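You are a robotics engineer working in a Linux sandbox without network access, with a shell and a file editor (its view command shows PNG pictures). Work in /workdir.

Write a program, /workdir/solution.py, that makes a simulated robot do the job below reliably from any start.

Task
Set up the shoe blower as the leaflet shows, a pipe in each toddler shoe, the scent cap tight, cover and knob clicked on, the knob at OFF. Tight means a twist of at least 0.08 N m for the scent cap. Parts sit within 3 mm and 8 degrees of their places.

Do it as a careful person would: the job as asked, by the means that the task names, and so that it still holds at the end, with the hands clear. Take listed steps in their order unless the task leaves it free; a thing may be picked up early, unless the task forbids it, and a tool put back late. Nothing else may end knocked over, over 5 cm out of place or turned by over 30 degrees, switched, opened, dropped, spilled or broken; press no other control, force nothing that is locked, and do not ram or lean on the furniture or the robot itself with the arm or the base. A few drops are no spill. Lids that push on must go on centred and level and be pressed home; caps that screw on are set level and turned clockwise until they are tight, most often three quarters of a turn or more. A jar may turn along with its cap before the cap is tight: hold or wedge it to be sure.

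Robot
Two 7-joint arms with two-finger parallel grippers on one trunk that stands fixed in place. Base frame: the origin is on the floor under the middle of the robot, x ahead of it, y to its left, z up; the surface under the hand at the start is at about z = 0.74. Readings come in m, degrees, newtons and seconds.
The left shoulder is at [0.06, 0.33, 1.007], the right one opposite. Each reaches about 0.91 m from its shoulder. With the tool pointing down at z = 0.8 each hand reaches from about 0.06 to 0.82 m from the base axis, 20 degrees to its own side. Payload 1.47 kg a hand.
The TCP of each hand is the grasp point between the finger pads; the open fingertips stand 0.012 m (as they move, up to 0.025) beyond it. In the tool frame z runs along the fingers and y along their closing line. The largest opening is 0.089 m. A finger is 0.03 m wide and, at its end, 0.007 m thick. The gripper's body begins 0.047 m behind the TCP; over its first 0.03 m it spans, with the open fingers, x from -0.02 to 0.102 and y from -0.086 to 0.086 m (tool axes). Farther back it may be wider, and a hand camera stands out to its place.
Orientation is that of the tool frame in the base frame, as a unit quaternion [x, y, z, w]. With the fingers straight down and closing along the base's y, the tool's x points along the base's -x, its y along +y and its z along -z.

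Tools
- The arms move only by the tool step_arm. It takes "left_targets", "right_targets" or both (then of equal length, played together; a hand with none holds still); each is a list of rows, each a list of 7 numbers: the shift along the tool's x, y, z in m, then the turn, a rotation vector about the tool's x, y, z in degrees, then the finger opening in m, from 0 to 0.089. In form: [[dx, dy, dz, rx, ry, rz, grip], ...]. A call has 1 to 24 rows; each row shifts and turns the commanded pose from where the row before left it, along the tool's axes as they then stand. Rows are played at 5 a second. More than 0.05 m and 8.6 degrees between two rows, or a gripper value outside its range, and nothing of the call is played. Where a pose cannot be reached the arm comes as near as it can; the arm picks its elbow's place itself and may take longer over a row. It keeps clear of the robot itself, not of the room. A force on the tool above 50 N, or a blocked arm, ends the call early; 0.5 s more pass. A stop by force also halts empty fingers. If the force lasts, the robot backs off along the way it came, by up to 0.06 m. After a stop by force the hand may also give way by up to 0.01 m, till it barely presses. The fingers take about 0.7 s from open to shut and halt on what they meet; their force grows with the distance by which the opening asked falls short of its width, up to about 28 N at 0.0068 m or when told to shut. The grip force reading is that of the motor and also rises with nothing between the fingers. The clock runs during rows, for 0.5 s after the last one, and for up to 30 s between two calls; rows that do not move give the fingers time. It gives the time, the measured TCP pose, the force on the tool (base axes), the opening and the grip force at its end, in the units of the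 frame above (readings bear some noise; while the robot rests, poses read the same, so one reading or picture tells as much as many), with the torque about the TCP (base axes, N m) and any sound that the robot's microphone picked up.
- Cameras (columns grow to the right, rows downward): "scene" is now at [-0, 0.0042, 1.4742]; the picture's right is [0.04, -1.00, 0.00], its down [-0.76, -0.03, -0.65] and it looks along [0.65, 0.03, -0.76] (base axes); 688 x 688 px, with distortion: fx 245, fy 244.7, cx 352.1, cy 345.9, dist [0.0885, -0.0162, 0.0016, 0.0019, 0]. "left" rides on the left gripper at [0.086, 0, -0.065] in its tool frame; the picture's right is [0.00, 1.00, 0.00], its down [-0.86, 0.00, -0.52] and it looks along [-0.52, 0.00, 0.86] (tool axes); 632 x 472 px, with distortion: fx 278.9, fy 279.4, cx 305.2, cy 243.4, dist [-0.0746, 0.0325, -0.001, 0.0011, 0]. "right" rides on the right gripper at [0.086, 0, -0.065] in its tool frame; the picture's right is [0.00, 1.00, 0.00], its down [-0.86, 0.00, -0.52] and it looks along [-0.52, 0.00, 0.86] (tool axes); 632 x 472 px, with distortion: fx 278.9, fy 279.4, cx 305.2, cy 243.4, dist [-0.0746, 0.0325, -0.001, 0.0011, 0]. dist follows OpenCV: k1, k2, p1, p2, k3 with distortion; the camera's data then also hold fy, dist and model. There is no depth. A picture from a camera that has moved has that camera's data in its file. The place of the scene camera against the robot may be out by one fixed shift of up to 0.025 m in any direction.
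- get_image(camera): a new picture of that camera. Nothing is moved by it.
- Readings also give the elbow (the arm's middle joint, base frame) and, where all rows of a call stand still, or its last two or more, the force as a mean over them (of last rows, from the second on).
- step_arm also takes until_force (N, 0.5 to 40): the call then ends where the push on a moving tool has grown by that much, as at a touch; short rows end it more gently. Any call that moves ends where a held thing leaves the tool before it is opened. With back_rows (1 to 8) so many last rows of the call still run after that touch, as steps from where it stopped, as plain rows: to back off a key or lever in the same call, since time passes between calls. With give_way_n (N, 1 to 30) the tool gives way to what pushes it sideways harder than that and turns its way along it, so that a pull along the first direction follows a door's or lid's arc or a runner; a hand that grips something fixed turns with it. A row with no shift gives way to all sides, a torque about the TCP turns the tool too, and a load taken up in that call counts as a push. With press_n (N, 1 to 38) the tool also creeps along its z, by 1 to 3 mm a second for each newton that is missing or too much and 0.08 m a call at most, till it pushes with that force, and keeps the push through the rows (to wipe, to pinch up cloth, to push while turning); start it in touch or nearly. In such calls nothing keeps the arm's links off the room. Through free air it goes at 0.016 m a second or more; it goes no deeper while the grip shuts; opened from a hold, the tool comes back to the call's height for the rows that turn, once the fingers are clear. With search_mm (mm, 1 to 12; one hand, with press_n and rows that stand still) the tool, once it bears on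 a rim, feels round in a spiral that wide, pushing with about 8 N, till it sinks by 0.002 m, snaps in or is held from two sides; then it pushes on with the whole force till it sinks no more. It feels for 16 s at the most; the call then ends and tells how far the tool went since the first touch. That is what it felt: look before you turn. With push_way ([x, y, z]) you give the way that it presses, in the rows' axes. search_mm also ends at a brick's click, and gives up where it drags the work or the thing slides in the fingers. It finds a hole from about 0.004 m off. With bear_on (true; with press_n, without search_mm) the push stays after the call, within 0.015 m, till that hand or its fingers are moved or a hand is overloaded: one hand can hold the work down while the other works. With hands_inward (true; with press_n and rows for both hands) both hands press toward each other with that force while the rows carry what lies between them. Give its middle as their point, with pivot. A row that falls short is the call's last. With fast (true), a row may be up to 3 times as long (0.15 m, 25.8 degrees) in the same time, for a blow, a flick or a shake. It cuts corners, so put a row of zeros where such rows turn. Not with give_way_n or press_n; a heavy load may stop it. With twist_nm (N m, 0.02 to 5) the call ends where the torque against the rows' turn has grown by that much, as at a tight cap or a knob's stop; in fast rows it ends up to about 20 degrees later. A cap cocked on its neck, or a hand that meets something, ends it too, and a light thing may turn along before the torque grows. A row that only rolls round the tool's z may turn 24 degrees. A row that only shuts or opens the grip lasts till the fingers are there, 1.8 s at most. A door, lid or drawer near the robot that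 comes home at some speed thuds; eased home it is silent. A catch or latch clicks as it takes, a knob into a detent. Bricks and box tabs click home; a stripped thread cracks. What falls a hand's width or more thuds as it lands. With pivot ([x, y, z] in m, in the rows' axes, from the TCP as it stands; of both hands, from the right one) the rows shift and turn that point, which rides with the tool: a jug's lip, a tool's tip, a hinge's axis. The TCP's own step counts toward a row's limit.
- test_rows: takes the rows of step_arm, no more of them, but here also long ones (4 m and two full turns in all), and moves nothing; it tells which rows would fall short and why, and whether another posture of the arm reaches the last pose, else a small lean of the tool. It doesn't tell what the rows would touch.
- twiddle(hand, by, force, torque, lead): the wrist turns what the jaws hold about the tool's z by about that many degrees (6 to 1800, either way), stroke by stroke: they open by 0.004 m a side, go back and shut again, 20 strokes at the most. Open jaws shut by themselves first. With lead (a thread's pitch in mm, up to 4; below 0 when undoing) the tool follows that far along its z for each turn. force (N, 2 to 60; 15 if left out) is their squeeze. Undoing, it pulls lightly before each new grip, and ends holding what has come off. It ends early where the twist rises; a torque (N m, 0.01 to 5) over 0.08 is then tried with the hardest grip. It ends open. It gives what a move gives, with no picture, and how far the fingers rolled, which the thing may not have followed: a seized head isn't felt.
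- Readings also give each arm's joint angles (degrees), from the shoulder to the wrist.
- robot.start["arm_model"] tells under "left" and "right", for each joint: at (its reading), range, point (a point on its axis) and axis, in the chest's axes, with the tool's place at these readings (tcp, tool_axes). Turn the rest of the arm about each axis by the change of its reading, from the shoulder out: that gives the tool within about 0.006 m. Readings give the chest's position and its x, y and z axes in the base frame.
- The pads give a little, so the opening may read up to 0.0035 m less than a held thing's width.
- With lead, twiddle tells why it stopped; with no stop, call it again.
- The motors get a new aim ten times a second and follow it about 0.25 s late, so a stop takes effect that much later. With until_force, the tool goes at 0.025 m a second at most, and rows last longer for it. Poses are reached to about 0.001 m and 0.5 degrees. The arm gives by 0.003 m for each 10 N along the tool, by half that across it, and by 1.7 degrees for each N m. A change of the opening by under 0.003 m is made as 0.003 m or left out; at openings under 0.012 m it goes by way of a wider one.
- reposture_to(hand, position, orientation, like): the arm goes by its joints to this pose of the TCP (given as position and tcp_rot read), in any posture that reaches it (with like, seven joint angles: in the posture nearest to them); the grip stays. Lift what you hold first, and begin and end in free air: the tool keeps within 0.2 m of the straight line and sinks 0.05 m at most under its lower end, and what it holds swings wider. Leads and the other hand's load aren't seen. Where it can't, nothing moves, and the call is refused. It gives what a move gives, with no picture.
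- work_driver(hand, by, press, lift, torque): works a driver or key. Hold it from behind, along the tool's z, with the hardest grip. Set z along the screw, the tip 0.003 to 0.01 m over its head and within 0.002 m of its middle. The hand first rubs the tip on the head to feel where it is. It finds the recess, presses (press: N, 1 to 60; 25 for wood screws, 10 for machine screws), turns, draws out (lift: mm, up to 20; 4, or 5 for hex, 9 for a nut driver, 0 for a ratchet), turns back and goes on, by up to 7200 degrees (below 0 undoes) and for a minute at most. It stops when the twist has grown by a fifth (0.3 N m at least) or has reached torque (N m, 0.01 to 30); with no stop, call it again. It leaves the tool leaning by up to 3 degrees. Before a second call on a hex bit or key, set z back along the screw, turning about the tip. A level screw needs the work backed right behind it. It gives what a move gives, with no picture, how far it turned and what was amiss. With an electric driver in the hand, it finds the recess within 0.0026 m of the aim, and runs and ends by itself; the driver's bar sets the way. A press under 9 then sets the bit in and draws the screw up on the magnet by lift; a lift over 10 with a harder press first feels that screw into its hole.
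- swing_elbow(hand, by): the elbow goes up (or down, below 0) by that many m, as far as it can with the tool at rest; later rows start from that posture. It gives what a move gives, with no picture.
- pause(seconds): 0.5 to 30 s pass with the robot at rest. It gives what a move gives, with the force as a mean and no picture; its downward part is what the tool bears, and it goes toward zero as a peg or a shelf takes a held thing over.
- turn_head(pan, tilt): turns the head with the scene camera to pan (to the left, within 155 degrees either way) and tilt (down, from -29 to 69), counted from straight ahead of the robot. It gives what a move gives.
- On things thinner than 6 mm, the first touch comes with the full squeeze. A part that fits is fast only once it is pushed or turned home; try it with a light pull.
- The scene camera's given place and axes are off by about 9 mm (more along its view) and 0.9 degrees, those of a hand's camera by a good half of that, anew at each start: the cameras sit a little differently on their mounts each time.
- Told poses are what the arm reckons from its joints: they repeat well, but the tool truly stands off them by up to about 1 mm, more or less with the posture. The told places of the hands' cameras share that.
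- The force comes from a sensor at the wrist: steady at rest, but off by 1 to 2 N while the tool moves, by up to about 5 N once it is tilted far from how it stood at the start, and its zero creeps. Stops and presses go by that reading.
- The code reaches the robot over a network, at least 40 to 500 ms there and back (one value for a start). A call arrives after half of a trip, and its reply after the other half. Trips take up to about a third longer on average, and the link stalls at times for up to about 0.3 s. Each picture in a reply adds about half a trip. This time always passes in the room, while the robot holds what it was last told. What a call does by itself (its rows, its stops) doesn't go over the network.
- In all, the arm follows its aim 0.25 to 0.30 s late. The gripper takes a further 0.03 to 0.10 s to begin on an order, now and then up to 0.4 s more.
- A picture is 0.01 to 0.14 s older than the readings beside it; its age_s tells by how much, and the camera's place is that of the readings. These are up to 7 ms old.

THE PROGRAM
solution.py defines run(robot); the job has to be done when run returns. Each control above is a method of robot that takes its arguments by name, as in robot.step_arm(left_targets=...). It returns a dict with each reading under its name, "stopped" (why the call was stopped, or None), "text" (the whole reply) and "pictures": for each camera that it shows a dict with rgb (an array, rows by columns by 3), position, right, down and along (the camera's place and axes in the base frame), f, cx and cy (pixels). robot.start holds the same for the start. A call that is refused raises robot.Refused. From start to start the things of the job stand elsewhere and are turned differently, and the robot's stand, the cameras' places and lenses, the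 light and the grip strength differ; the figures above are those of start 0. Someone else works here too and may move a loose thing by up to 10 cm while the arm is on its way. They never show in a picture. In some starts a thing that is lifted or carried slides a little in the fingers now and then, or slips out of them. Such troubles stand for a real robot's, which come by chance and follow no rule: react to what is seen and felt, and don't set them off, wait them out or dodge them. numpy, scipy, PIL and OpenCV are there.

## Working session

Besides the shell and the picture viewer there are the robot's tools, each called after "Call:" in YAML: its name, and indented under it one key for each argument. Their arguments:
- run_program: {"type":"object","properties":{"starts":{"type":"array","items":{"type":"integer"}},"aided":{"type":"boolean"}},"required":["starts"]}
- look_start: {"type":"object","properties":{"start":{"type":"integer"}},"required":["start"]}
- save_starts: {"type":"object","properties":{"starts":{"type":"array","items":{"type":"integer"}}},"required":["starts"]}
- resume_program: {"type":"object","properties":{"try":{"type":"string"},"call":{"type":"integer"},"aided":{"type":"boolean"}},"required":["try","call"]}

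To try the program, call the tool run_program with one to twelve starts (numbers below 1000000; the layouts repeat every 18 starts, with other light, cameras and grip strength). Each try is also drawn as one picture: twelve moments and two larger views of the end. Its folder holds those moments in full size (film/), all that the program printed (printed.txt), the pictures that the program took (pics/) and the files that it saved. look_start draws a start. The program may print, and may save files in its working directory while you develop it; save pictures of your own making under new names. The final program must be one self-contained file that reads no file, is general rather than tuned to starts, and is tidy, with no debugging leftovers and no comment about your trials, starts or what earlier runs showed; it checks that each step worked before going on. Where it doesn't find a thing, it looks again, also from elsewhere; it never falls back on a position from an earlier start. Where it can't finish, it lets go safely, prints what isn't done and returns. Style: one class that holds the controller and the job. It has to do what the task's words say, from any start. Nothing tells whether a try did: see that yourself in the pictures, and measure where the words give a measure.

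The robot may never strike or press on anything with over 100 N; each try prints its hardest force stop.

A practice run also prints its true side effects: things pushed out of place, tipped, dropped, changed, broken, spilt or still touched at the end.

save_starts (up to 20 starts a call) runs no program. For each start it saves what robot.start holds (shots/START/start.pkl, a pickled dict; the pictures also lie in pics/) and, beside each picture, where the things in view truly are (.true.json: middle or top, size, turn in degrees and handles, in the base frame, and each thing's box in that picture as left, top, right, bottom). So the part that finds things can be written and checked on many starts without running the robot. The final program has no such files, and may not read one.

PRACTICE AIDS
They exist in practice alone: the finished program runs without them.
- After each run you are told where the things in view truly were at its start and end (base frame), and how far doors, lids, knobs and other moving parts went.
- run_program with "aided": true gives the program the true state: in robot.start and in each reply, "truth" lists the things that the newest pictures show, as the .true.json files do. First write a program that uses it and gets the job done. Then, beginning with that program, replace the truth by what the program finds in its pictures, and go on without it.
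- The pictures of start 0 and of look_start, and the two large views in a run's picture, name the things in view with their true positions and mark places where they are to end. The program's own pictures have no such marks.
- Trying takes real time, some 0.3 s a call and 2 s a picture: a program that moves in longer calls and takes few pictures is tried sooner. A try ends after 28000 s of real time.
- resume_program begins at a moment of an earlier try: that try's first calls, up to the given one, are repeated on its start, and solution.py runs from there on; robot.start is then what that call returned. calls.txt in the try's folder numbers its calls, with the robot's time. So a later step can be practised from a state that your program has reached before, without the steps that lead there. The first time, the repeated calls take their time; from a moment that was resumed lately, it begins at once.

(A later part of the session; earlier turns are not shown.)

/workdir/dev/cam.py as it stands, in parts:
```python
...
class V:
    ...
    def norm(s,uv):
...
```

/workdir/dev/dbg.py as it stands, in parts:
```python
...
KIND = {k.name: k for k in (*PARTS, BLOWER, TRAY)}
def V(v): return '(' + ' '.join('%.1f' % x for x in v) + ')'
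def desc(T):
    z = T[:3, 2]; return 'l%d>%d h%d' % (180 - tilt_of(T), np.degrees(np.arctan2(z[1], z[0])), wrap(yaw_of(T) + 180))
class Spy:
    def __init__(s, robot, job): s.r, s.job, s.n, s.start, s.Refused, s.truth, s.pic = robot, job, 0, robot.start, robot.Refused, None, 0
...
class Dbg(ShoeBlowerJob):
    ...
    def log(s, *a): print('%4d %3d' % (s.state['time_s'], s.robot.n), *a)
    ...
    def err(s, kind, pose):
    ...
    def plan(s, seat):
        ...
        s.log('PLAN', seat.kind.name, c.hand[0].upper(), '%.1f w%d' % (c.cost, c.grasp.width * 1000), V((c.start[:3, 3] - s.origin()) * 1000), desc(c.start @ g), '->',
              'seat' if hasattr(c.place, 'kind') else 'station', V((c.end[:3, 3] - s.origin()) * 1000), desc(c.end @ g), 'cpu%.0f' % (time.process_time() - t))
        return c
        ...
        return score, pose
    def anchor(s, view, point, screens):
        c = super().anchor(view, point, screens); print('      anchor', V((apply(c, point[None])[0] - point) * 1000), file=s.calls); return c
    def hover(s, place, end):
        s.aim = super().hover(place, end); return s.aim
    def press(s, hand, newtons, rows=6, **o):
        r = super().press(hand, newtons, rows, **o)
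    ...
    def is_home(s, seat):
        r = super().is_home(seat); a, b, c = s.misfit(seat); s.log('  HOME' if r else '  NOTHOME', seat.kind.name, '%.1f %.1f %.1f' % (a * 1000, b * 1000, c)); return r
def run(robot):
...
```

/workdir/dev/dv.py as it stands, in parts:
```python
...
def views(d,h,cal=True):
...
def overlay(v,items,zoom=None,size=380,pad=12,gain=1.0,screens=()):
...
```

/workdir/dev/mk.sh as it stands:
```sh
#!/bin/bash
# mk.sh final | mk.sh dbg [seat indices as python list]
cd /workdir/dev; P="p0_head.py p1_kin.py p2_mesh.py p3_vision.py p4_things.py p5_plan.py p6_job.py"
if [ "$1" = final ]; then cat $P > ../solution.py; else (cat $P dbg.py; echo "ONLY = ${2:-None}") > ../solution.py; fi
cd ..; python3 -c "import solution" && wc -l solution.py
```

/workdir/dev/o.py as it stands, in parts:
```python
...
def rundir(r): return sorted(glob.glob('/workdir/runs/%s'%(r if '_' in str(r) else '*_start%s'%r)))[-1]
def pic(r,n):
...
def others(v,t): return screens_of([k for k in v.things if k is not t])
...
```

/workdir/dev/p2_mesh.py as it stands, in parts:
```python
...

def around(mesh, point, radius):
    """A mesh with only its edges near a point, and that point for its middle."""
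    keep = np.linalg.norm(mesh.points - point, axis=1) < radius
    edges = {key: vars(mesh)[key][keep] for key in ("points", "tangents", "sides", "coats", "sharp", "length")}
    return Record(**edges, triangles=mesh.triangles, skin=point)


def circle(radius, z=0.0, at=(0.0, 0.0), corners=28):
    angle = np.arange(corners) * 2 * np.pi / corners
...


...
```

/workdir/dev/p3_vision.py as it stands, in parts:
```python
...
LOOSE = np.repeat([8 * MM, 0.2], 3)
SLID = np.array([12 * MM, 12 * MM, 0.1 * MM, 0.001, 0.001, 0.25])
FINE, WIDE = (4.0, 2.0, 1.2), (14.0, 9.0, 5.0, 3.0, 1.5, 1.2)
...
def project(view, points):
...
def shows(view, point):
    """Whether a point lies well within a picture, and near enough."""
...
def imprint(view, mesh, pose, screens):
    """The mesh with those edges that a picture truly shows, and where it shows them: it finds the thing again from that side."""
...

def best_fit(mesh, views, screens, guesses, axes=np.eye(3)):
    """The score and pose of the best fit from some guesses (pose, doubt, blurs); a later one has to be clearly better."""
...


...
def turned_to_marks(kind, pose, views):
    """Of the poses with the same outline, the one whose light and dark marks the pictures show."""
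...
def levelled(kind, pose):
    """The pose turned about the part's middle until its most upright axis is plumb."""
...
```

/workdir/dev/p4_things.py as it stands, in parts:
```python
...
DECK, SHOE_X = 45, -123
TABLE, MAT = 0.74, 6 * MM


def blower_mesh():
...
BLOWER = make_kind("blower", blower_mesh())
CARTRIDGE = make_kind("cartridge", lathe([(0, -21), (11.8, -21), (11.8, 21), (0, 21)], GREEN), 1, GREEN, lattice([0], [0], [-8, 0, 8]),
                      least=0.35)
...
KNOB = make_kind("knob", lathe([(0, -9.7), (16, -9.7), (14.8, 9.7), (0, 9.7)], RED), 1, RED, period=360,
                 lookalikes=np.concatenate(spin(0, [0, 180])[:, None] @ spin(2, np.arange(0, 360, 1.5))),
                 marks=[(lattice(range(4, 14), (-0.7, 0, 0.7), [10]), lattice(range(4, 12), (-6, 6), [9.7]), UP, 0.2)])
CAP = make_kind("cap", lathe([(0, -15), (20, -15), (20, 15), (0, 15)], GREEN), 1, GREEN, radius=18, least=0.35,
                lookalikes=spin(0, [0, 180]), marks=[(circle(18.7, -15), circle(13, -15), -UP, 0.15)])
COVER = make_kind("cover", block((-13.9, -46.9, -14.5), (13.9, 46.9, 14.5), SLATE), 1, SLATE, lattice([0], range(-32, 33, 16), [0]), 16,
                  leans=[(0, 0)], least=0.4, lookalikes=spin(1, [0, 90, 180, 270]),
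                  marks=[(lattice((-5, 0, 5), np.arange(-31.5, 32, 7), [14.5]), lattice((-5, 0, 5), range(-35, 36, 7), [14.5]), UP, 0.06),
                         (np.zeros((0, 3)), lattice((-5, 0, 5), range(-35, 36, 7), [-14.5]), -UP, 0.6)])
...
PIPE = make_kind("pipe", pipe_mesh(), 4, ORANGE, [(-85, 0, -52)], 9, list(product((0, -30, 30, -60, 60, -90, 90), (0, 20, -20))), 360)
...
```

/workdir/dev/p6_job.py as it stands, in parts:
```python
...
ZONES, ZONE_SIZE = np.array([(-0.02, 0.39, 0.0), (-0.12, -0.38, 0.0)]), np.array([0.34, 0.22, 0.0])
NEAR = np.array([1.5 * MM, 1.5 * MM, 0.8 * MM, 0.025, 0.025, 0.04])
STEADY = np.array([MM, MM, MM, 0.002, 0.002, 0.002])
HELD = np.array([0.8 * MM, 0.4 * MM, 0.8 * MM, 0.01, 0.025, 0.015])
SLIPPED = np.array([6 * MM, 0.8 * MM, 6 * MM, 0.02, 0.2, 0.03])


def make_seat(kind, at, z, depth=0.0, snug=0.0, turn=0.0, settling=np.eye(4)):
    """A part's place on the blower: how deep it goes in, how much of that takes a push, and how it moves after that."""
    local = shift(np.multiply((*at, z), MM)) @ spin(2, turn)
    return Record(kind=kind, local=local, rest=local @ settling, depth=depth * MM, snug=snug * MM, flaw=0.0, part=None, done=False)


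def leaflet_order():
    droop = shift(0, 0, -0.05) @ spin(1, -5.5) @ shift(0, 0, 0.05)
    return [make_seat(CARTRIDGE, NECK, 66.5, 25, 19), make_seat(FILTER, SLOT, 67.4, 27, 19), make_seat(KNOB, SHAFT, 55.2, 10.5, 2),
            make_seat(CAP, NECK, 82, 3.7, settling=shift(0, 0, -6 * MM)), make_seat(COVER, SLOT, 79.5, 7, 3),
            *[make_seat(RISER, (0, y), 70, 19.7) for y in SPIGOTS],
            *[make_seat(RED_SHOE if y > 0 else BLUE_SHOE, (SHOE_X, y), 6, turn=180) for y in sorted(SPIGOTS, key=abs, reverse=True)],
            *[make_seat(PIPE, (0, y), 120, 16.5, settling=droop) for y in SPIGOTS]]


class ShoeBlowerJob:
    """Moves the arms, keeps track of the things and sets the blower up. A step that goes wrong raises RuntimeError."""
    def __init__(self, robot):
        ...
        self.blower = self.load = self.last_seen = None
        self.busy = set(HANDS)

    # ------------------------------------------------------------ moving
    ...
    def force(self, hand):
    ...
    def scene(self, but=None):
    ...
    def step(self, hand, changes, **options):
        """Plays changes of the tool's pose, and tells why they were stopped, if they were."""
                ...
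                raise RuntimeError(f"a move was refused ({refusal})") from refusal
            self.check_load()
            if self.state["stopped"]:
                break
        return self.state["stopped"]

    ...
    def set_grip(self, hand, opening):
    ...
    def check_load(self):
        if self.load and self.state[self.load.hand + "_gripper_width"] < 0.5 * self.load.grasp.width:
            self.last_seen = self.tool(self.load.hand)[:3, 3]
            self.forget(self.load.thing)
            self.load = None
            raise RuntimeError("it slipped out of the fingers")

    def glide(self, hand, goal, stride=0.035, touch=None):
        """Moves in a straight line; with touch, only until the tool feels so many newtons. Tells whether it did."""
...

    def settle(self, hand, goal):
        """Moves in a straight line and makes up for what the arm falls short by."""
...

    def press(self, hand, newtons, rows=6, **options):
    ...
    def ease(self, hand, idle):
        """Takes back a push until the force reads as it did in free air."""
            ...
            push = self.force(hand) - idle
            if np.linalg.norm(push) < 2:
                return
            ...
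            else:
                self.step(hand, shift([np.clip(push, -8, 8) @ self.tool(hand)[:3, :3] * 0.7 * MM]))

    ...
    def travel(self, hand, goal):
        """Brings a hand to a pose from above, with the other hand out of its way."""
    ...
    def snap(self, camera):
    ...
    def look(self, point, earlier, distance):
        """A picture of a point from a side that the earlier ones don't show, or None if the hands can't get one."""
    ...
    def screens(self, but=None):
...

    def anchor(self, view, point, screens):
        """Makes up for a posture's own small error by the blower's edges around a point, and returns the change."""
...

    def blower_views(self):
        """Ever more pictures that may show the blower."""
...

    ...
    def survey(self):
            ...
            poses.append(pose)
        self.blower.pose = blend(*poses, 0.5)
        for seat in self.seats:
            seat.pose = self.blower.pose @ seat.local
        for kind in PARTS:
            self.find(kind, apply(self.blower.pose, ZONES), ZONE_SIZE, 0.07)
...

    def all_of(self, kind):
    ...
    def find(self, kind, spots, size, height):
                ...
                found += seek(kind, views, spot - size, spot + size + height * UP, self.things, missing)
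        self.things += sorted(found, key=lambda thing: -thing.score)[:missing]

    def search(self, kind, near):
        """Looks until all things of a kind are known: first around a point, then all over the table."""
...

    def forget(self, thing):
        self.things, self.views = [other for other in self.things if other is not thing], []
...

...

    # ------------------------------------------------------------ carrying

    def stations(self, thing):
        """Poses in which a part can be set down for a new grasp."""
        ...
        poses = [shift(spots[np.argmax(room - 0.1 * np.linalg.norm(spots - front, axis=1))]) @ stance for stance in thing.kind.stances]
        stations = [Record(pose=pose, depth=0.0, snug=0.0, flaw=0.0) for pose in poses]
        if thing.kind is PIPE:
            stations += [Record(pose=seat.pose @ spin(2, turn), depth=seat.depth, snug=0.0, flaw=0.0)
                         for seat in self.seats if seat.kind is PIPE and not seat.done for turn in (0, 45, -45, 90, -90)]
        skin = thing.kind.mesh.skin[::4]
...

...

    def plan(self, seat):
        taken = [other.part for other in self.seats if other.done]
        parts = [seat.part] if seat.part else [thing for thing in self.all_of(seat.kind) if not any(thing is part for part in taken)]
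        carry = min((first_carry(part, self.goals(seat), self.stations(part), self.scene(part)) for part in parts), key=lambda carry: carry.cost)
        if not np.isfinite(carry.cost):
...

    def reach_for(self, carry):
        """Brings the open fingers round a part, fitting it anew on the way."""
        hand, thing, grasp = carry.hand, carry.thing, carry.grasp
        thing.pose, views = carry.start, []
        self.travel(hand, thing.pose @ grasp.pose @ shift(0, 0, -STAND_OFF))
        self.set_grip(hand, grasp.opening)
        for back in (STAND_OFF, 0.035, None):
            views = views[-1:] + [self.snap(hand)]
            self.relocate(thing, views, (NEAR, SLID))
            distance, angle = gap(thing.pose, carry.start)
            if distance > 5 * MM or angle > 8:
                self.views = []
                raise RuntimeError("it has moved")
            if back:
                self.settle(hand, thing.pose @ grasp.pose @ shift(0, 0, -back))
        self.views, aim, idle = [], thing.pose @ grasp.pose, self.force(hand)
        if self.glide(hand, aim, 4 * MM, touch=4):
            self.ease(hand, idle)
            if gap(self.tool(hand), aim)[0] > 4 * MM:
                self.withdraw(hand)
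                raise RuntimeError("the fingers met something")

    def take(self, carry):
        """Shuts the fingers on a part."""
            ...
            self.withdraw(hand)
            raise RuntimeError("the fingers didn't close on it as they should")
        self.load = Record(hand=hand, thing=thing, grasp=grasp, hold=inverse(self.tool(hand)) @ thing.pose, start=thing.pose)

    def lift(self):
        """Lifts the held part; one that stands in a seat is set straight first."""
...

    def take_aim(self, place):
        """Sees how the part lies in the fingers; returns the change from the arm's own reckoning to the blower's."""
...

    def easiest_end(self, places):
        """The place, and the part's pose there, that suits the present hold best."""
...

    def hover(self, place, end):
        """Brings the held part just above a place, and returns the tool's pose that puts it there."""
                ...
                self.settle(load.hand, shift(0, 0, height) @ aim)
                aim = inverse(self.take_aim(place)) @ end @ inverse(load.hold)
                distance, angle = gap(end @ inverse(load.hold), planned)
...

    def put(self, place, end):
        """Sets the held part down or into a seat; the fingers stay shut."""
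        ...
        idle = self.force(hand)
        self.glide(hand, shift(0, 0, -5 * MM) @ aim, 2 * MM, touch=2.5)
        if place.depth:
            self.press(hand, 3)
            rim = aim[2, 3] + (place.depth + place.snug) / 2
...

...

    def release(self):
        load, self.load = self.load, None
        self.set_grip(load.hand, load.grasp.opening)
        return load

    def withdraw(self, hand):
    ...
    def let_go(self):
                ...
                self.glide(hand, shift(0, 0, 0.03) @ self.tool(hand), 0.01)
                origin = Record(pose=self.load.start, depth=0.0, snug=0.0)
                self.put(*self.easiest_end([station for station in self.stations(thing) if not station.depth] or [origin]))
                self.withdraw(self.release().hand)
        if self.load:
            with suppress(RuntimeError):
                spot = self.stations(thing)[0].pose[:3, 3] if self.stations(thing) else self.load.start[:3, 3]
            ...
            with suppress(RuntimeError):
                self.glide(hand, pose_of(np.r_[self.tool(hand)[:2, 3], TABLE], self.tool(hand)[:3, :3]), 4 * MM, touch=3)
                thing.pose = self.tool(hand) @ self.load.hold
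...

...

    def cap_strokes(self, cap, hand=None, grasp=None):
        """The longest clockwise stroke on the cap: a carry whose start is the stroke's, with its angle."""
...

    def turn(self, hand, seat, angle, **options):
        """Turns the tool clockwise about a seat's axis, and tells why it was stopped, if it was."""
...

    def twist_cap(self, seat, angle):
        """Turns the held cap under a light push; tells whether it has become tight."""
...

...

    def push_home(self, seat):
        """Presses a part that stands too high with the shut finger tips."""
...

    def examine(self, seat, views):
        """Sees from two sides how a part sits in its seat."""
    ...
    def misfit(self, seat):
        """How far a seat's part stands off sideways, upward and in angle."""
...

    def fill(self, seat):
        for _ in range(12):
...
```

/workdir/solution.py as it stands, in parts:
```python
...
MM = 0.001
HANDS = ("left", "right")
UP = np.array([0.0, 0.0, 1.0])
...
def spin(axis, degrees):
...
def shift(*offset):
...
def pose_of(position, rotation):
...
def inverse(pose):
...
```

```bash
cd /workdir && python3 - <<'E'
def sub(f, a, b):
    s=open(f).read(); assert s.count(a)==1, (f,s.count(a),a); open(f,'w').write(s.replace(a,b))
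def between(f, a, b, new):
    s=open(f).read(); i=s.index(a); j=s.index(b,i); open(f,'w').write(s[:i]+new+s[j:])
P2,P3,P4,P6='dev/p2_mesh.py','dev/p3_vision.py','dev/p4_things.py','dev/p6_job.py'
between(P2,'def around(','def circle(','''def around(mesh, point, radius):
    """A mesh with only its edges and its skin near a point."""
    edge, skin = (np.linalg.norm(points - point, axis=1) < radius for points in (mesh.points, mesh.skin))
    return Record(**{key: vars(mesh)[key][edge] for key in ("points", "tangents", "sides", "coats", "sharp", "length")},
                  **{key: vars(mesh)[key][skin] for key in ("skin", "normals", "paints")}, triangles=mesh.triangles)


''')
sub(P4,'TABLE, MAT = 0.74, 6 * MM\n','TABLE, MAT = 0.74, 6 * MM\nSUPPORTS = (TABLE, TABLE + 8 * MM)\n')
between(P6,'NEAR = np.array','def leaflet_order','''STEADY = np.array([MM, MM, MM, 0.002, 0.002, 0.002])
RESTING = np.array([1.5 * MM, 1.5 * MM, 0.1 * MM, 0.001, 0.001, 0.04])
GUIDED = np.array([0.3 * MM, 0.3 * MM, 4 * MM, 0.003, 0.003, 0.01])
HELD = np.array([0.8 * MM, 0.8 * MM, 0.8 * MM, 0.01, 0.015, 0.02])
SLIPPED = np.array([6 * MM, 1.5 * MM, 6 * MM, 0.02, 0.2, 0.04])


def make_place(pose, depth=0.0):
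    """A place to put a part: how deep it goes in, how much of that takes a push, and the kind that belongs there for good."""
    return Record(pose=pose, depth=depth, snug=0.0, kind=None, flaw=0.0)


def make_seat(kind, at, z, depth=0.0, snug=0.0, turn=0.0, settling=np.eye(4)):
    """A part's place on the blower, and how the part moves after it is put there."""
    local = shift(np.multiply((*at, z), MM)) @ spin(2, turn)
    return Record(pose=None, depth=depth * MM, snug=snug * MM, kind=kind, flaw=0.0, local=local, settling=settling,
                  part=None, fast=kind not in (KNOB, CAP, COVER), done=False)


''')
sub(P6,'''        self.busy = set(HANDS)
''','''        self.busy, self.snapped = set(HANDS), False
''')
sub(P6,'''            self.check_load()
            if self.state["stopped"]:
                break
''','''            self.snapped |= any(sound in str(self.state.get("heard")) for sound in ("snap", "click"))
            self.check_load()
            if self.state["stopped"]:
                break
''')
between(P6,'    def glide(','    def settle(','''    def glide(self, hand, goal, stride=0.035, **until):
        """Moves in a straight line, or only until the tool feels a given force or twist; tells whether it did."""
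        start = self.tool(hand)
        distance, angle = gap(start, goal)
        poses = np.array([blend(start, goal, share) for share in np.linspace(0, 1, int(max(distance / stride, angle / 7)) + 2)])
        stopped = self.step(hand, inverse(poses[:-1]) @ poses[1:], **until)
        if stopped and not until:
            raise RuntimeError(stopped)
        return bool(stopped)

''')
sub(P6,'if np.linalg.norm(push) < 2:','if np.linalg.norm(push) < 3:')
sub(P6,'self.tool(hand)[:3, :3] * 0.7 * MM','self.tool(hand)[:3, :3] * 0.2 * MM')
between(P6,'    def anchor(','    def blower_views','''    def blower_near(self, point, views):
        """The blower's pose as some pictures show it around a point."""
        mesh, pose = around(BLOWER.mesh, apply(inverse(self.blower.pose), point[None]), 0.1), self.blower.pose
        return best_fit(mesh, views, self.screens(self.blower), [(pose, STEADY, FINE), (pose, SLID, WIDE)])[1]

    def anchor(self, view, point):
        """Makes up for a posture's own small error by the blower's edges around a point, and returns the change."""
        change = self.blower.pose @ inverse(self.blower_near(point, [view]))
        view.pose, view.tool, view.hand = change @ view.pose, change @ view.tool, apply(change, view.hand)
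        return change

    def move_blower(self, pose):
        for seat in self.seats:
            seat.pose = pose @ seat.local
            if seat.done:
                seat.part.pose = pose @ inverse(self.blower.pose) @ seat.part.pose
        self.blower.pose = pose

''')
sub(P6,'''        self.blower.pose = blend(*poses, 0.5)
        for seat in self.seats:
            seat.pose = self.blower.pose @ seat.local
''','''        self.move_blower(blend(*poses, 0.5))
''')
sub(P6,'''        self.things += sorted(found, key=lambda thing: -thing.score)[:missing]
''','''        for thing in sorted(found, key=lambda thing: -thing.score)[:missing]:
            self.things.append(thing)
            thing.pose = self.rested(kind, thing.pose)

    def rested(self, kind, pose):
        on_mat = np.all(np.abs((inverse(self.blower.pose) @ pose)[:2, 3] + (0.12, 0)) < (0.1, 0.215))
        return pose if kind is PIPE else rested(kind, pose, [TABLE + MAT] if on_mat else SUPPORTS)
''')
between(P6,'    def forget(','    # ------------------------------------------------------------ carrying','''    def lose(self, thing, trouble):
        """Forgets a thing, so that it will be sought anew."""
        self.things, self.views, self.last_seen = [other for other in self.things if other is not thing], [], thing.pose[:3, 3]
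        for seat in self.seats:
            if seat.part is thing:
                seat.part, seat.done = None, False
        raise RuntimeError(trouble)

    def relocate(self, thing, views, guesses):
        """Fits a thing anew; one that the pictures don't bear out is lost."""
        score, thing.pose = best_fit(thing.kind.mesh, views, self.screens(thing), guesses)
        if score < 0.6 * thing.kind.least:
            self.lose(thing, "it isn't where it was")
        if thing.kind is KNOB:
            thing.pose = turned_to_marks(KNOB, thing.pose, views)

    def examine(self, part, place, views):
        """Sees from two sides how a part has come to rest at a place."""
        point = apply(part.pose, part.kind.mesh.skin).mean(0)
        while len(views) < 2:
            views.append(self.look(point, views, 0.2))
            if views[-1] is None:
                raise RuntimeError("it can't be seen")
        if place.kind or place.depth:
            seen = self.blower_near(point, views)
            if np.linalg.norm(apply(seen @ inverse(self.blower.pose), point[None]) - point) > 1.5 * MM:
                self.move_blower(seen)
            for view in views:
                self.anchor(view, point)
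        ends = place.pose @ part.kind.twins
        guided = pose_of(np.r_[place.pose[:2, 3], part.pose[2, 3]], ends[gap(ends, part.pose)[1].argmin(), :3, :3])
        likely = (guided, GUIDED, WIDE[2:]) if place.depth else (self.rested(part.kind, part.pose), SLID, WIDE[2:])
        self.relocate(part, views, [likely] * (part.kind is not PIPE) + [(part.pose, LOOSE, FINE), (part.pose, LOOSE, WIDE)])
        if not place.depth:
            part.pose = self.rested(part.kind, part.pose)

''')
sub(P6,'''            self.last_seen = self.tool(self.load.hand)[:3, 3]
            self.forget(self.load.thing)
            self.load = None
            raise RuntimeError("it slipped out of the fingers")
''','''            load, self.load = self.load, None
            load.thing.pose = self.tool(load.hand)
            self.lose(load.thing, "it slipped out of the fingers")
''')
sub(P6,'''        stations = [Record(pose=pose, depth=0.0, snug=0.0, flaw=0.0) for pose in poses]
        if thing.kind is PIPE:
            stations += [Record(pose=seat.pose @ spin(2, turn), depth=seat.depth, snug=0.0, flaw=0.0)
''','''        stations = [make_place(pose) for pose in poses]
        if thing.kind is PIPE:
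            stations += [make_place(seat.pose @ spin(2, turn), seat.depth)
''')
sub(P6,'''        taken = [other.part for other in self.seats if other.done]
        parts = [seat.part] if seat.part else [thing for thing in self.all_of(seat.kind) if not any(thing is part for part in taken)]
''','''        parts = [seat.part] if seat.part else self.spare(seat.kind)
''')
sub(P6,'''    def plan(self, seat):''','''    def spare(self, kind):
        return [thing for thing in self.all_of(kind) if not any(seat.done and seat.part is thing for seat in self.seats)]

    def plan(self, seat):''')
between(P6,'    def reach_for(','    def take(','''    def reach_for(self, carry):
        """Brings the open fingers round a part, fitting it anew on the way."""
        hand, thing, grasp = carry.hand, carry.thing, carry.grasp
        thing.pose, views = carry.start, []
        self.travel(hand, thing.pose @ grasp.pose @ shift(0, 0, -STAND_OFF))
        self.set_grip(hand, grasp.opening)
        for back in (STAND_OFF, 0.035):
            self.settle(hand, thing.pose @ grasp.pose @ shift(0, 0, -back))
            views.append(self.snap(hand))
            self.relocate(thing, views, [(carry.start, RESTING, FINE), (carry.start, SLID, WIDE)])
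            distance, angle = gap(thing.pose, carry.start)
            if distance > 5 * MM or angle > 10:
                self.lose(thing, "it has moved")
        self.views, aim, idle = [], thing.pose @ grasp.pose, self.force(hand)
        self.settle(hand, aim @ shift(0, 0, -0.035))
        if self.glide(hand, aim, 4 * MM, until_force=4):
            self.ease(hand, idle)
            if gap(self.tool(hand), aim)[0] > 4 * MM:
                self.withdraw(hand)
                self.lose(thing, "the fingers met something")
        carry.edges = imprint(self.snap(hand), thing.kind.mesh, thing.pose, self.screens(thing))

''')
sub(P6,'''            raise RuntimeError("the fingers didn't close on it as they should")
        self.load = Record(hand=hand, thing=thing, grasp=grasp, hold=inverse(self.tool(hand)) @ thing.pose, start=thing.pose)
''','''            self.lose(thing, "the fingers didn't close on it as they should")
        self.load = Record(hand=hand, thing=thing, grasp=grasp, edges=carry.edges, hold=inverse(self.tool(hand)) @ thing.pose, start=thing.pose)
''')
between(P6,'    def take_aim(','    def easiest_end(','''    def take_aim(self, place, end):
        """Sees how the part lies in the fingers, and returns the tool's pose that brings it to an end pose."""
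        load = self.load
        view = self.snap(load.hand)
        held = view.tool @ load.hold
        load.thing.pose = best_fit(load.edges, [view], [], [(held, HELD, FINE), (held, SLIPPED, WIDE)], view.tool[:3, :3])[1]
        load.hold = inverse(view.tool) @ load.thing.pose
        change = self.anchor(view, place.pose[:3, 3]) if place.kind or place.depth else np.eye(4)
        return inverse(change) @ end @ inverse(load.hold)

''')
sub(P6,'aim = inverse(self.take_aim(place)) @ end @ inverse(load.hold)','aim = self.take_aim(place, end)')
between(P6,'    def put(','    def release(','''    def slide(self, place, end):
        """Corrects a held part that is nearly at its place without lifting it."""
        aim, tool = self.take_aim(place, end), self.tool(self.load.hand)
        level = pose_of(np.r_[aim[:2, 3], tool[2, 3]], aim[:3, :3])
        self.glide(self.load.hand, level, 2 * MM, **({"twist_nm": 0.4} if gap(level, tool)[1] > 3 else {}))
        return aim

    def put(self, place, aim):
        """Sets the held part down or into a seat; the fingers stay shut."""
        hand = self.load.hand
        idle = self.force(hand)
        self.glide(hand, shift(0, 0, -5 * MM) @ aim, 2 * MM, until_force=2.5)
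        entered = not place.depth or self.enter(hand, aim, (place.depth + place.snug) / 2)
        if entered and place.depth:
            self.push(hand, place, aim[2, 3])
        self.ease(hand, idle)
        self.load.thing.pose = self.tool(hand) @ self.load.hold
        if not entered:
            raise RuntimeError("it doesn't go in")

    def enter(self, hand, aim, rim):
        """Feels a part into its seat with a light push; tells whether it has come below the rim, and where it should be."""
        self.press(hand, 3)
        if self.tool(hand)[2, 3] > aim[2, 3] + rim:
            self.press(hand, 8, search_mm=5)
            self.press(hand, 4)
        offset = (self.tool(hand) - aim)[:3, 3]
        return -4 * MM < offset[2] < rim + MM and np.linalg.norm(offset[:2]) < 7 * MM

    def push(self, hand, place, level):
        """Pushes down ever harder until the part snaps in, or until the tool has come to a level and sinks no more."""
        most, clicks = 37 if place.snug else 10, place.kind in (KNOB, COVER) and not self.snapped
        for newtons in np.minimum(np.r_[7, 12, 18, 24, 29, 33, [37] * 6], most):
            before = self.tool(hand)[2, 3]
            self.press(hand, float(newtons))
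            height = self.tool(hand)[2, 3]
            arrived = height < level + 0.5 * MM and newtons >= most / 2 and not clicks
            if clicks and self.snapped or before - height < 0.3 * MM and (newtons == most or arrived):
                return

''')
sub(P6,'''                origin = Record(pose=self.load.start, depth=0.0, snug=0.0)
                self.put(*self.easiest_end([station for station in self.stations(thing) if not station.depth] or [origin]))
                self.withdraw(self.release().hand)
''','''                place, end = self.easiest_end([station for station in self.stations(thing) if not station.depth] or [make_place(self.load.start)])
                self.put(place, self.hover(place, end))
                self.withdraw(self.release().hand)
                self.examine(thing, place, [self.snap(hand)])
''')
sub(P6,'4 * MM, touch=3)','4 * MM, until_force=3)')
between(P6,'    def cap_strokes(','    def turn(','''    def cap_stroke(self, cap):
        """The longest clockwise stroke on the cap: a carry whose start is the stroke's, with its angle."""
        effort, strokes = grasp_efforts(CAP, cap.pose, self.scene(cap)), []
        for side, twin, index in np.argwhere(effort < 5):
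            ahead = effort[side, (twin - np.arange(9)) % len(CAP.twins), index]
            steps = int(np.argmax(np.r_[ahead >= 5, True])) - 1
            strokes += [Record(cost=ahead[:steps + 1].mean() + CAP.grasps[index].flaw - steps, thing=cap, hand=HANDS[side],
                               grasp=CAP.grasps[index], start=cap.pose @ CAP.twins[twin], angle=15 * steps)] * (steps > 0)
        if not strokes:
            raise RuntimeError("no hand can turn it")
        return min(strokes, key=lambda stroke: stroke.cost)

''')
between(P6,'    def twist_cap(','    def push_home(','''    def twist_cap(self, seat, stroke):
        """Takes the cap, turns it under a light push and lets go; returns how far it went and whether it resisted."""
        hand, idle = stroke.hand, self.force(stroke.hand)
        self.take(stroke)
        first = self.tool(hand)
        try:
            self.press(hand, 4)
            stopped = self.turn(hand, seat, stroke.angle, press_n=4, push_way=(-UP @ first[:3, :3]).tolist(), twist_nm=0.3)
            self.ease(hand, idle)
            seat.part.pose = pose_of(np.r_[seat.pose[:2, 3], (self.tool(hand) @ self.load.hold)[2, 3]], seat.part.pose[:3, :3])
        finally:
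            self.release()
        return gap(first, self.tool(hand))[1], "torque" in (stopped or "")

    def screw(self, seat):
        """Turns the cap stroke by stroke until it resists at the start of a fresh stroke too."""
        stroke, stops = self.cap_stroke(seat.part), 0
        self.reach_for(stroke)
        for _ in range(int(900 / stroke.angle) + 3):
            turned, tight = self.twist_cap(seat, stroke)
            stops = stops + 1 if tight and turned < 20 else int(tight)
            if stops > 1:
                break
            self.turn(stroke.hand, seat, -turned)
            self.settle(stroke.hand, seat.part.pose @ stroke.grasp.pose)
        self.withdraw(stroke.hand)
        seat.fast = stops > 1
        return stroke.hand

''')
sub(P6,'''        load, self.load = self.load, None
        self.set_grip(load.hand, load.grasp.opening)
        return load
''','''        load, self.load = self.load, None
        if load:
            self.set_grip(load.hand, load.grasp.opening)
''')
s=open(P6).read().replace('''                self.withdraw(self.release().hand)
''','''                self.release()
                self.withdraw(hand)
'''); open(P6,'w').write(s)
sub(P6,'''2 * MM, touch=2.5)
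        self.push(hand, -np.inf, 36 if seat.snug else 10)
''','''2 * MM, until_force=2.5)
        self.push(hand, seat, -np.inf)
''')
between(P6,'    def examine(self, seat, views):','    def fill(','''    def misfit(self, seat, part):
        """How far a part stands off a seat sideways, upward and in angle."""
        rests = seat.pose @ seat.settling @ seat.kind.twins
        offset, angle = part.pose[:3, 3] - rests[0, :3, 3], gap(rests, part.pose)[1].min()
        lean = min(tilt_of(part.pose), 180 - tilt_of(part.pose))
        return np.linalg.norm(offset[:2]), offset[2], lean if len(rests) > 8 and angle < 90 else angle

    def is_in(self, seat, part):
        sideways, height, angle = self.misfit(seat, part)
        return seat.depth and sideways < 5 * MM and angle < 6 and height < max(seat.depth, 8 * MM)

    def is_home(self, seat):
        sideways, height, angle = self.misfit(seat, seat.part)
        play = 4 * MM if seat.kind is PIPE else 2 * MM
        return sideways < play and height < (2.5 if seat.kind in (KNOB, COVER) else 1.5) * MM and angle < 5 and seat.fast

    # ------------------------------------------------------------ the order of work

    def carry(self, seat):
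        """Carries a part one stage toward its seat; returns the hand and the place that it came to."""
        carry = self.plan(seat)
        seat.part, offset = carry.thing, inverse(carry.start) @ carry.end
        try:
            self.reach_for(carry)
            self.take(carry)
            if carry.place.kind and np.linalg.norm(offset[:2, 3]) < 0.015 and abs(offset[2, 3]) < 3 * MM and tilt_of(offset) < 12:
                self.put(carry.place, self.slide(carry.place, carry.end))
            else:
                self.lift()
                self.put(carry.place, self.hover(carry.place, carry.end))
        except RuntimeError:
            carry.grasp.flaw += 1.5
            raise
        self.release()
        self.withdraw(carry.hand)
        return carry.hand, seat if carry.place.kind else carry.place

    def advance(self, seat):
        """Does the next thing that a seat needs, and checks what came of it."""
        self.search(seat.kind, seat.pose[:3, 3] if self.last_seen is None else self.last_seen)
        seated = [part for part in self.spare(seat.kind) if self.is_in(seat, part)]
        seat.part, place, self.snapped = seated[0] if seated else seat.part, seat, seat.fast
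        if seated and seat.kind is CAP:
            hand = self.screw(seat)
        elif seated and (self.misfit(seat, seat.part)[1] >= 1.5 * MM or not seat.fast):
            hand = self.push_home(seat)
        else:
            hand, place = self.carry(seat)
        seat.fast |= self.snapped and seat.kind is not CAP
        self.examine(seat.part, place, [self.snap(hand)])
        seat.done = self.is_home(seat)

''')
D='dev/dbg.py'
sub(D,"'seat' if hasattr(c.place, 'kind') else","'seat' if c.place.kind else")
between(D,'    def best_fit(','    def anchor(','''    def relocate(s, thing, views, guesses):
        old = thing.pose
        try: super().relocate(thing, views, guesses)
        finally: s.log('    fit', 'pick' if guesses[0][1] is RESTING else 'exam', 'p%d %.2f g%d' % (s.robot.pic, *LAST), V((thing.pose - old)[:3, 3] * 1000), '%.1f' % gap(old, thing.pose)[1], s.err(thing.kind, thing.pose))
    def take_aim(s, place, end):
        L = s.load; old = L.hold; n = len(FITS); s.aim = super().take_aim(place, end); d = Rotation.from_matrix(L.hold[:3, :3] @ old[:3, :3].T).as_rotvec(degrees=True)
        s.log('    fit held p%d %.2f g%d' % (s.robot.pic, *FITS[n]), V((L.hold - old)[:3, 3] * 1000), V(d), s.err(L.thing.kind, L.thing.pose)); return s.aim
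    def reach_for(s, carry):
        super().reach_for(carry); t = carry.thing; print('      imprint p%d' % s.robot.pic, len(carry.edges.points), s.err(t.kind, t.pose), file=s.calls)
    def move_blower(s, pose):
        if s.seats[0].pose is not None: s.log('  BLOWER MOVED', V((pose - s.blower.pose)[:3, 3] * 1000), '%.2f' % gap(pose, s.blower.pose)[1])
        super().move_blower(pose)
''')
sub(D,"def anchor(s, view, point, screens):\n        c = super().anchor(view, point, screens);","def anchor(s, view, point):\n        c = super().anchor(view, point);")
sub(D,"""    def hover(s, place, end):
        s.aim = super().hover(place, end); return s.aim
""","")
between(D,'    def put(','    def push_home(','''    def put(s, place, aim):
        h = s.load.hand
        try: super().put(place, aim)
        finally: s.log('  put', V((s.tool(h) - aim)[:3, 3] * 1000), '%.1f' % gap(s.tool(h), aim)[1])
    def slide(s, place, end): s.log('  SLIDE'); return super().slide(place, end)
    def twist_cap(s, seat, stroke):
        a = s.tool(stroke.hand); r = super().twist_cap(seat, stroke)
        s.log('    twist', stroke.hand[0], desc(a), '%d/%d' % (r[0], stroke.angle), 'z%.1f' % ((seat.part.pose[2, 3] - TABLE) * 1000), r[1]); return r
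''')
sub(D,"s.misfit(seat);","s.misfit(seat, seat.part);")
sub(D,"class Spy:","""FITS, LAST = [], [0, 0]
def best_fit(mesh, views, screens, guesses, axes=np.eye(3), real=best_fit):
    best, g = (-1.0, None), 0
    for i, guess in enumerate(guesses):
        r = real(mesh, views, screens, [guess], axes)
        if r[0] > 1.12 * best[0]: best, g = r, i
    LAST[:] = best[0], g; FITS.append(tuple(LAST)); return best
class Spy:""")
E
grep -n "touch=\|forget\|NEAR\|\.rest\b" dev/p6_job.py dev/dbg.py; dev/mk.sh dbg; python3 -m pyflakes solution.py 2>/dev/null | head
```

```text
1773 solution.py
```

```bash
cd /workdir && python3 - <<'E'
def sub(f, a, b):
    s=open(f).read(); assert s.count(a)==1, (f,s.count(a),a); open(f,'w').write(s.replace(a,b))
P6='dev/p6_job.py'
sub(P6,"fast=kind not in (KNOB, CAP, COVER), done","fast=False, done")
sub(P6,"""        return sideways < play and height < (2.5 if seat.kind in (KNOB, COVER) else 1.5) * MM and angle < 5 and seat.fast
""","""        return sideways < play and angle < 5 and not self.stands_proud(seat)
""")
sub(P6,"""    def is_home(self, seat):""","""    def stands_proud(self, seat):
        height = self.misfit(seat, seat.part)[1]
        return not seat.fast or height > 2.3 * MM if seat.kind in (KNOB, CAP, COVER) else height > 1.5 * MM

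    def is_home(self, seat):""")
sub(P6,"elif seated and (self.misfit(seat, seat.part)[1] >= 1.5 * MM or not seat.fast):","elif seated and self.stands_proud(seat):")
sub(P6,"""        self.push(hand, seat, -np.inf)
""","""        self.push(hand, seat, -np.inf)
        seat.fast = True
""")
sub(P6,"""            else:
                self.lift()
""","""            else:
                seat.fast = self.snapped = False
                self.lift()
""")
E
cat > dev/t1.py <<'E'
# offline examine on saved pictures: t1.py RUN
exec(open('/workdir/dev/o.py').read().split("if __name__")[0])
import re
def fake(v):
    j=ShoeBlowerJob.__new__(ShoeBlowerJob); j.things=v.things; j.blower=v.things[0]; j.seats=leaflet_order(); j.load=None; j.views=[]
    j.move_blower(j.blower.pose); return j
if __name__=='__main__':
  for r in sys.argv[1:]:
    L=open(rundir(r)+'/log.txt').read().split('\n')
    for a,b in zip(L,L[1:]):
        m=re.search(r'fit exam p(\d+)',a); k=re.search(r'HOME ([a-z ]+) ',b)
        if not m or not k: continue
        n=int(m[1]); vs=[pic(r,n-1),pic(r,n)]; v=vs[1]; j=fake(v); kind=KIND[k[1].strip()]
        pairs=[(gap(s.pose,t.pose)[0],i,ii) for i,s in enumerate(j.seats) if s.kind is kind for ii,t in enumerate(j.things) if t.kind is kind and shows(v,t.pose[:3,3])]
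        if kind.count>1: pairs=[(np.linalg.norm(project(v,j.things[ii].pose[:3,3])[0]-v.centre)+1e3*d,i,ii) for d,i,ii in pairs]
        _,i,ii=min(pairs); seat,part=j.seats[i],j.things[ii]; b0=j.blower.pose
        try: j.examine(part,seat,vs); e=''
        except RuntimeError as x: e=str(x)
        d=Record(robot=Record(truth=v.truth)); mf=j.misfit(seat,part)
        print(r,n,kind.name,'%.2f g%d'%tuple(LAST),'mis %.1f %.1f %.1f'%(mf[0]*1e3,mf[1]*1e3,mf[2]),Dbg.err(d,kind,part.pose),'B',V((j.blower.pose-b0)[:3,3]*1e3) if j.blower.pose is not b0 else '',e)
E
export OMP_NUM_THREADS=1; python3 dev/t1.py 015_start4 > /tmp/a.txt & python3 dev/t1.py 015_start16 > /tmp/b.txt; wait; cat /tmp/a.txt | head -16; head -26 /tmp/b.txt
```

```text
015_start4 15 cartridge 0.60 g1 mis 0.7 -1.0 5.4 T(-0.4 0.8 -0.5) t5/2 B  
015_start4 24 filter 0.71 g1 mis 20.6 -0.9 21.0 T(-1.6 -0.2 -1.5) t21/27 B  
015_start4 31 filter 0.39 g0 mis 0.7 4.0 0.8 T(-0.1 -0.1 -0.6) t0/3 B  
015_start4 33 filter 0.60 g0 mis 0.8 -0.0 0.3 T(-0.6 -0.7 -0.6) t0/2 B  
015_start4 41 knob 0.27 g2 mis 15.0 -5.5 17.4 T? B  
015_start4 54 knob 0.56 g0 mis 0.1 0.5 1.5 T? B  
015_start4 61 cap 0.61 g0 mis 0.2 5.4 0.1 T(0.0 -0.5 -0.6) t0/0 B  
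015_start4 66 cap 0.64 g0 mis 0.2 -0.4 0.1 T(-0.1 0.2 -0.4) t0/0 B  
015_start4 73 cover 0.48 g0 mis 0.2 -0.5 0.2 T(0.1 0.2 -0.0) t0/0 B  
015_start4 80 riser 0.59 g0 mis 0.7 0.2 0.0 T(0.6 -0.6 0.2) t0/0 B  
015_start4 87 riser 0.66 g0 mis 0.6 0.3 0.1 T(0.6 -0.4 0.3) t0/0 B  
015_start4 94 riser 0.73 g0 mis 0.2 -0.2 0.0 T(-0.1 -0.5 -0.2) t0/0 B  
015_start4 101 riser 0.64 g0 mis 0.2 -0.3 0.1 T(-0.2 0.1 -0.3) t0/0 B  
015_start4 109 red shoe 0.41 g0 mis 9.4 -0.0 1.3 T(0.7 -0.7 0.0) t0/0 B  
015_start4 117 red shoe 0.42 g0 mis 9.3 -0.0 1.4 T(0.6 -0.7 0.0) t0/0 B  
015_start4 125 red shoe 0.43 g0 mis 9.1 -0.0 1.9 T(0.3 0.1 0.0) t0/0 B  
015_start16 15 cartridge 0.61 g1 mis 1.1 -1.3 6.1 T(-0.0 1.6 -0.7) t6/0 B  
015_start16 24 cartridge 0.30 g2 mis 6.2 3.1 14.6 T(0.7 -1.5 -14.3) t15/40 B  
015_start16 38 cartridge 0.26 g2 mis 5.4 2.1 13.2 T(1.6 -3.0 -15.4) t13/38 B  
015_start16 53 cartridge 0.55 g1 mis 1.6 -1.1 6.0 T(0.1 2.1 -0.5) t6/0 B  
015_start16 65 filter 0.54 g0 mis 0.4 1.2 0.5 T(-0.1 0.8 -0.3) t0/2 B  
015_start16 72 knob 0.61 g0 mis 0.4 1.0 4.5 T(0.3 0.7 0.3) t0/0 B  
015_start16 82 knob 0.60 g2 mis 13.9 5.9 26.0 T? B (-1.7 -2.0 0.3) 
015_start16 90 knob 0.51 g0 mis 0.4 2.0 6.0 T? B (-2.9 -1.5 0.4) 
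015_start16 92 knob 0.43 g0 mis 0.4 1.4 1.5 T? B (-1.9 -2.4 0.2) 
015_start16 94 knob 0.43 g0 mis 0.4 1.2 0.0 T? B (-1.9 -2.6 0.5) 
015_start16 96 knob 0.43 g0 mis 0.4 1.2 0.0 T? B (-2.0 -2.4 0.4) 
015_start16 103 cap 0.57 g0 mis 0.2 5.6 0.1 T(0.4 0.1 0.1) t0/0 B (-2.0 -1.0 0.4) 
015_start16 108 cap 0.61 g0 mis 0.2 -0.6 0.2 T(-0.0 0.1 -0.2) t0/0 B (-2.3 -1.0 0.3) 
015_start16 115 cover 0.50 g0 mis 0.4 -0.4 0.1 T(-0.1 -0.1 0.4) t0/0 B (-1.7 -1.0 0.1) 
015_start16 122 riser 0.65 g0 mis 0.1 0.6 0.0 T(1.2 0.7 0.7) t0/0 B  
015_start16 129 riser 0.74 g0 mis 0.5 0.2 0.1 T(0.6 -0.2 0.9) t0/0 B (-1.0 -1.2 0.6) 
015_start16 136 riser 0.63 g0 mis 0.1 0.5 0.0 T(0.6 -0.6 1.0) t0/0 B (-1.9 -1.2 0.4) 
015_start16 143 riser 0.63 g0 mis 0.7 0.2 0.1 T(1.0 -0.0 1.0) t0/0 B (-2.4 -1.3 0.8) 
015_start16 151 red shoe 0.41 g2 mis 8.8 -0.0 0.8 T(0.6 -0.3 0.0) t0/0 B  
015_start16 159 red shoe 0.43 g1 mis 6.8 -0.0 1.4 T(1.0 -0.2 0.0) t0/0 B  
015_start16 167 red shoe 0.40 g0 mis 9.5 -0.0 1.9 T(0.2 -0.5 0.0) t0/0 B  
015_start16 175 red shoe 0.44 g2 mis 8.3 -0.0 0.3 T(1.1 -0.5 0.0) t0/0 B  
015_start16 183 red shoe 0.41 g0 mis 8.8 -0.0 1.9 T(0.4 -1.0 0.0) t0/0 B  
015_start16 198 red shoe 0.51 g0 mis 0.2 -0.0 2.1 T(1.0 0.3 -0.0) t0/0 B  
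015_start16 208 blue shoe 0.40 g1 mis 4.9 -0.3 0.7 T(0.8 0.5 0.0) t0/0 B (-2.4 -0.5 0.5) 
015_start16 216 blue shoe 0.37 g1 mis 9.7 0.6 0.2 T(0.8 -0.9 0.0) t0/0 B (-2.0 -1.3 -0.6) 
```

```bash
cd /workdir && cat > dev/t2.py <<'E'
exec(open('/workdir/dev/t1.py').read().split("if __name__=='__main__':\n  for")[0])
ims=[]
for r,n in (('015_start4',14),('015_start4',15),('015_start16',14),('015_start16',15),('015_start4',10),('015_start4',11),('015_start4',12),('015_start4',13)):
    v=pic(r,n); j=fake(v); t=[t for t in v.things if t.kind is CARTRIDGE][0]
    if n>13:
        j.anchor(v,j.seats[0].pose[:3,3]); t.pose=shift(0,0,-.0005)@j.seats[0].pose
    elif n<12: t.pose=rested(CARTRIDGE,levelled(CARTRIDGE,t.pose),SUPPORTS); t.pose=fit(t.kind.mesh,t.pose,[v],others(v,t),SLID)
    ims.append(overlay(v,[(t.kind.mesh,t.pose)],size=330,pad=12,gain=1.3,screens=others(v,t)))
row(ims,cols=4)
E
python3 dev/t2.py
```

```text
(no output)
```

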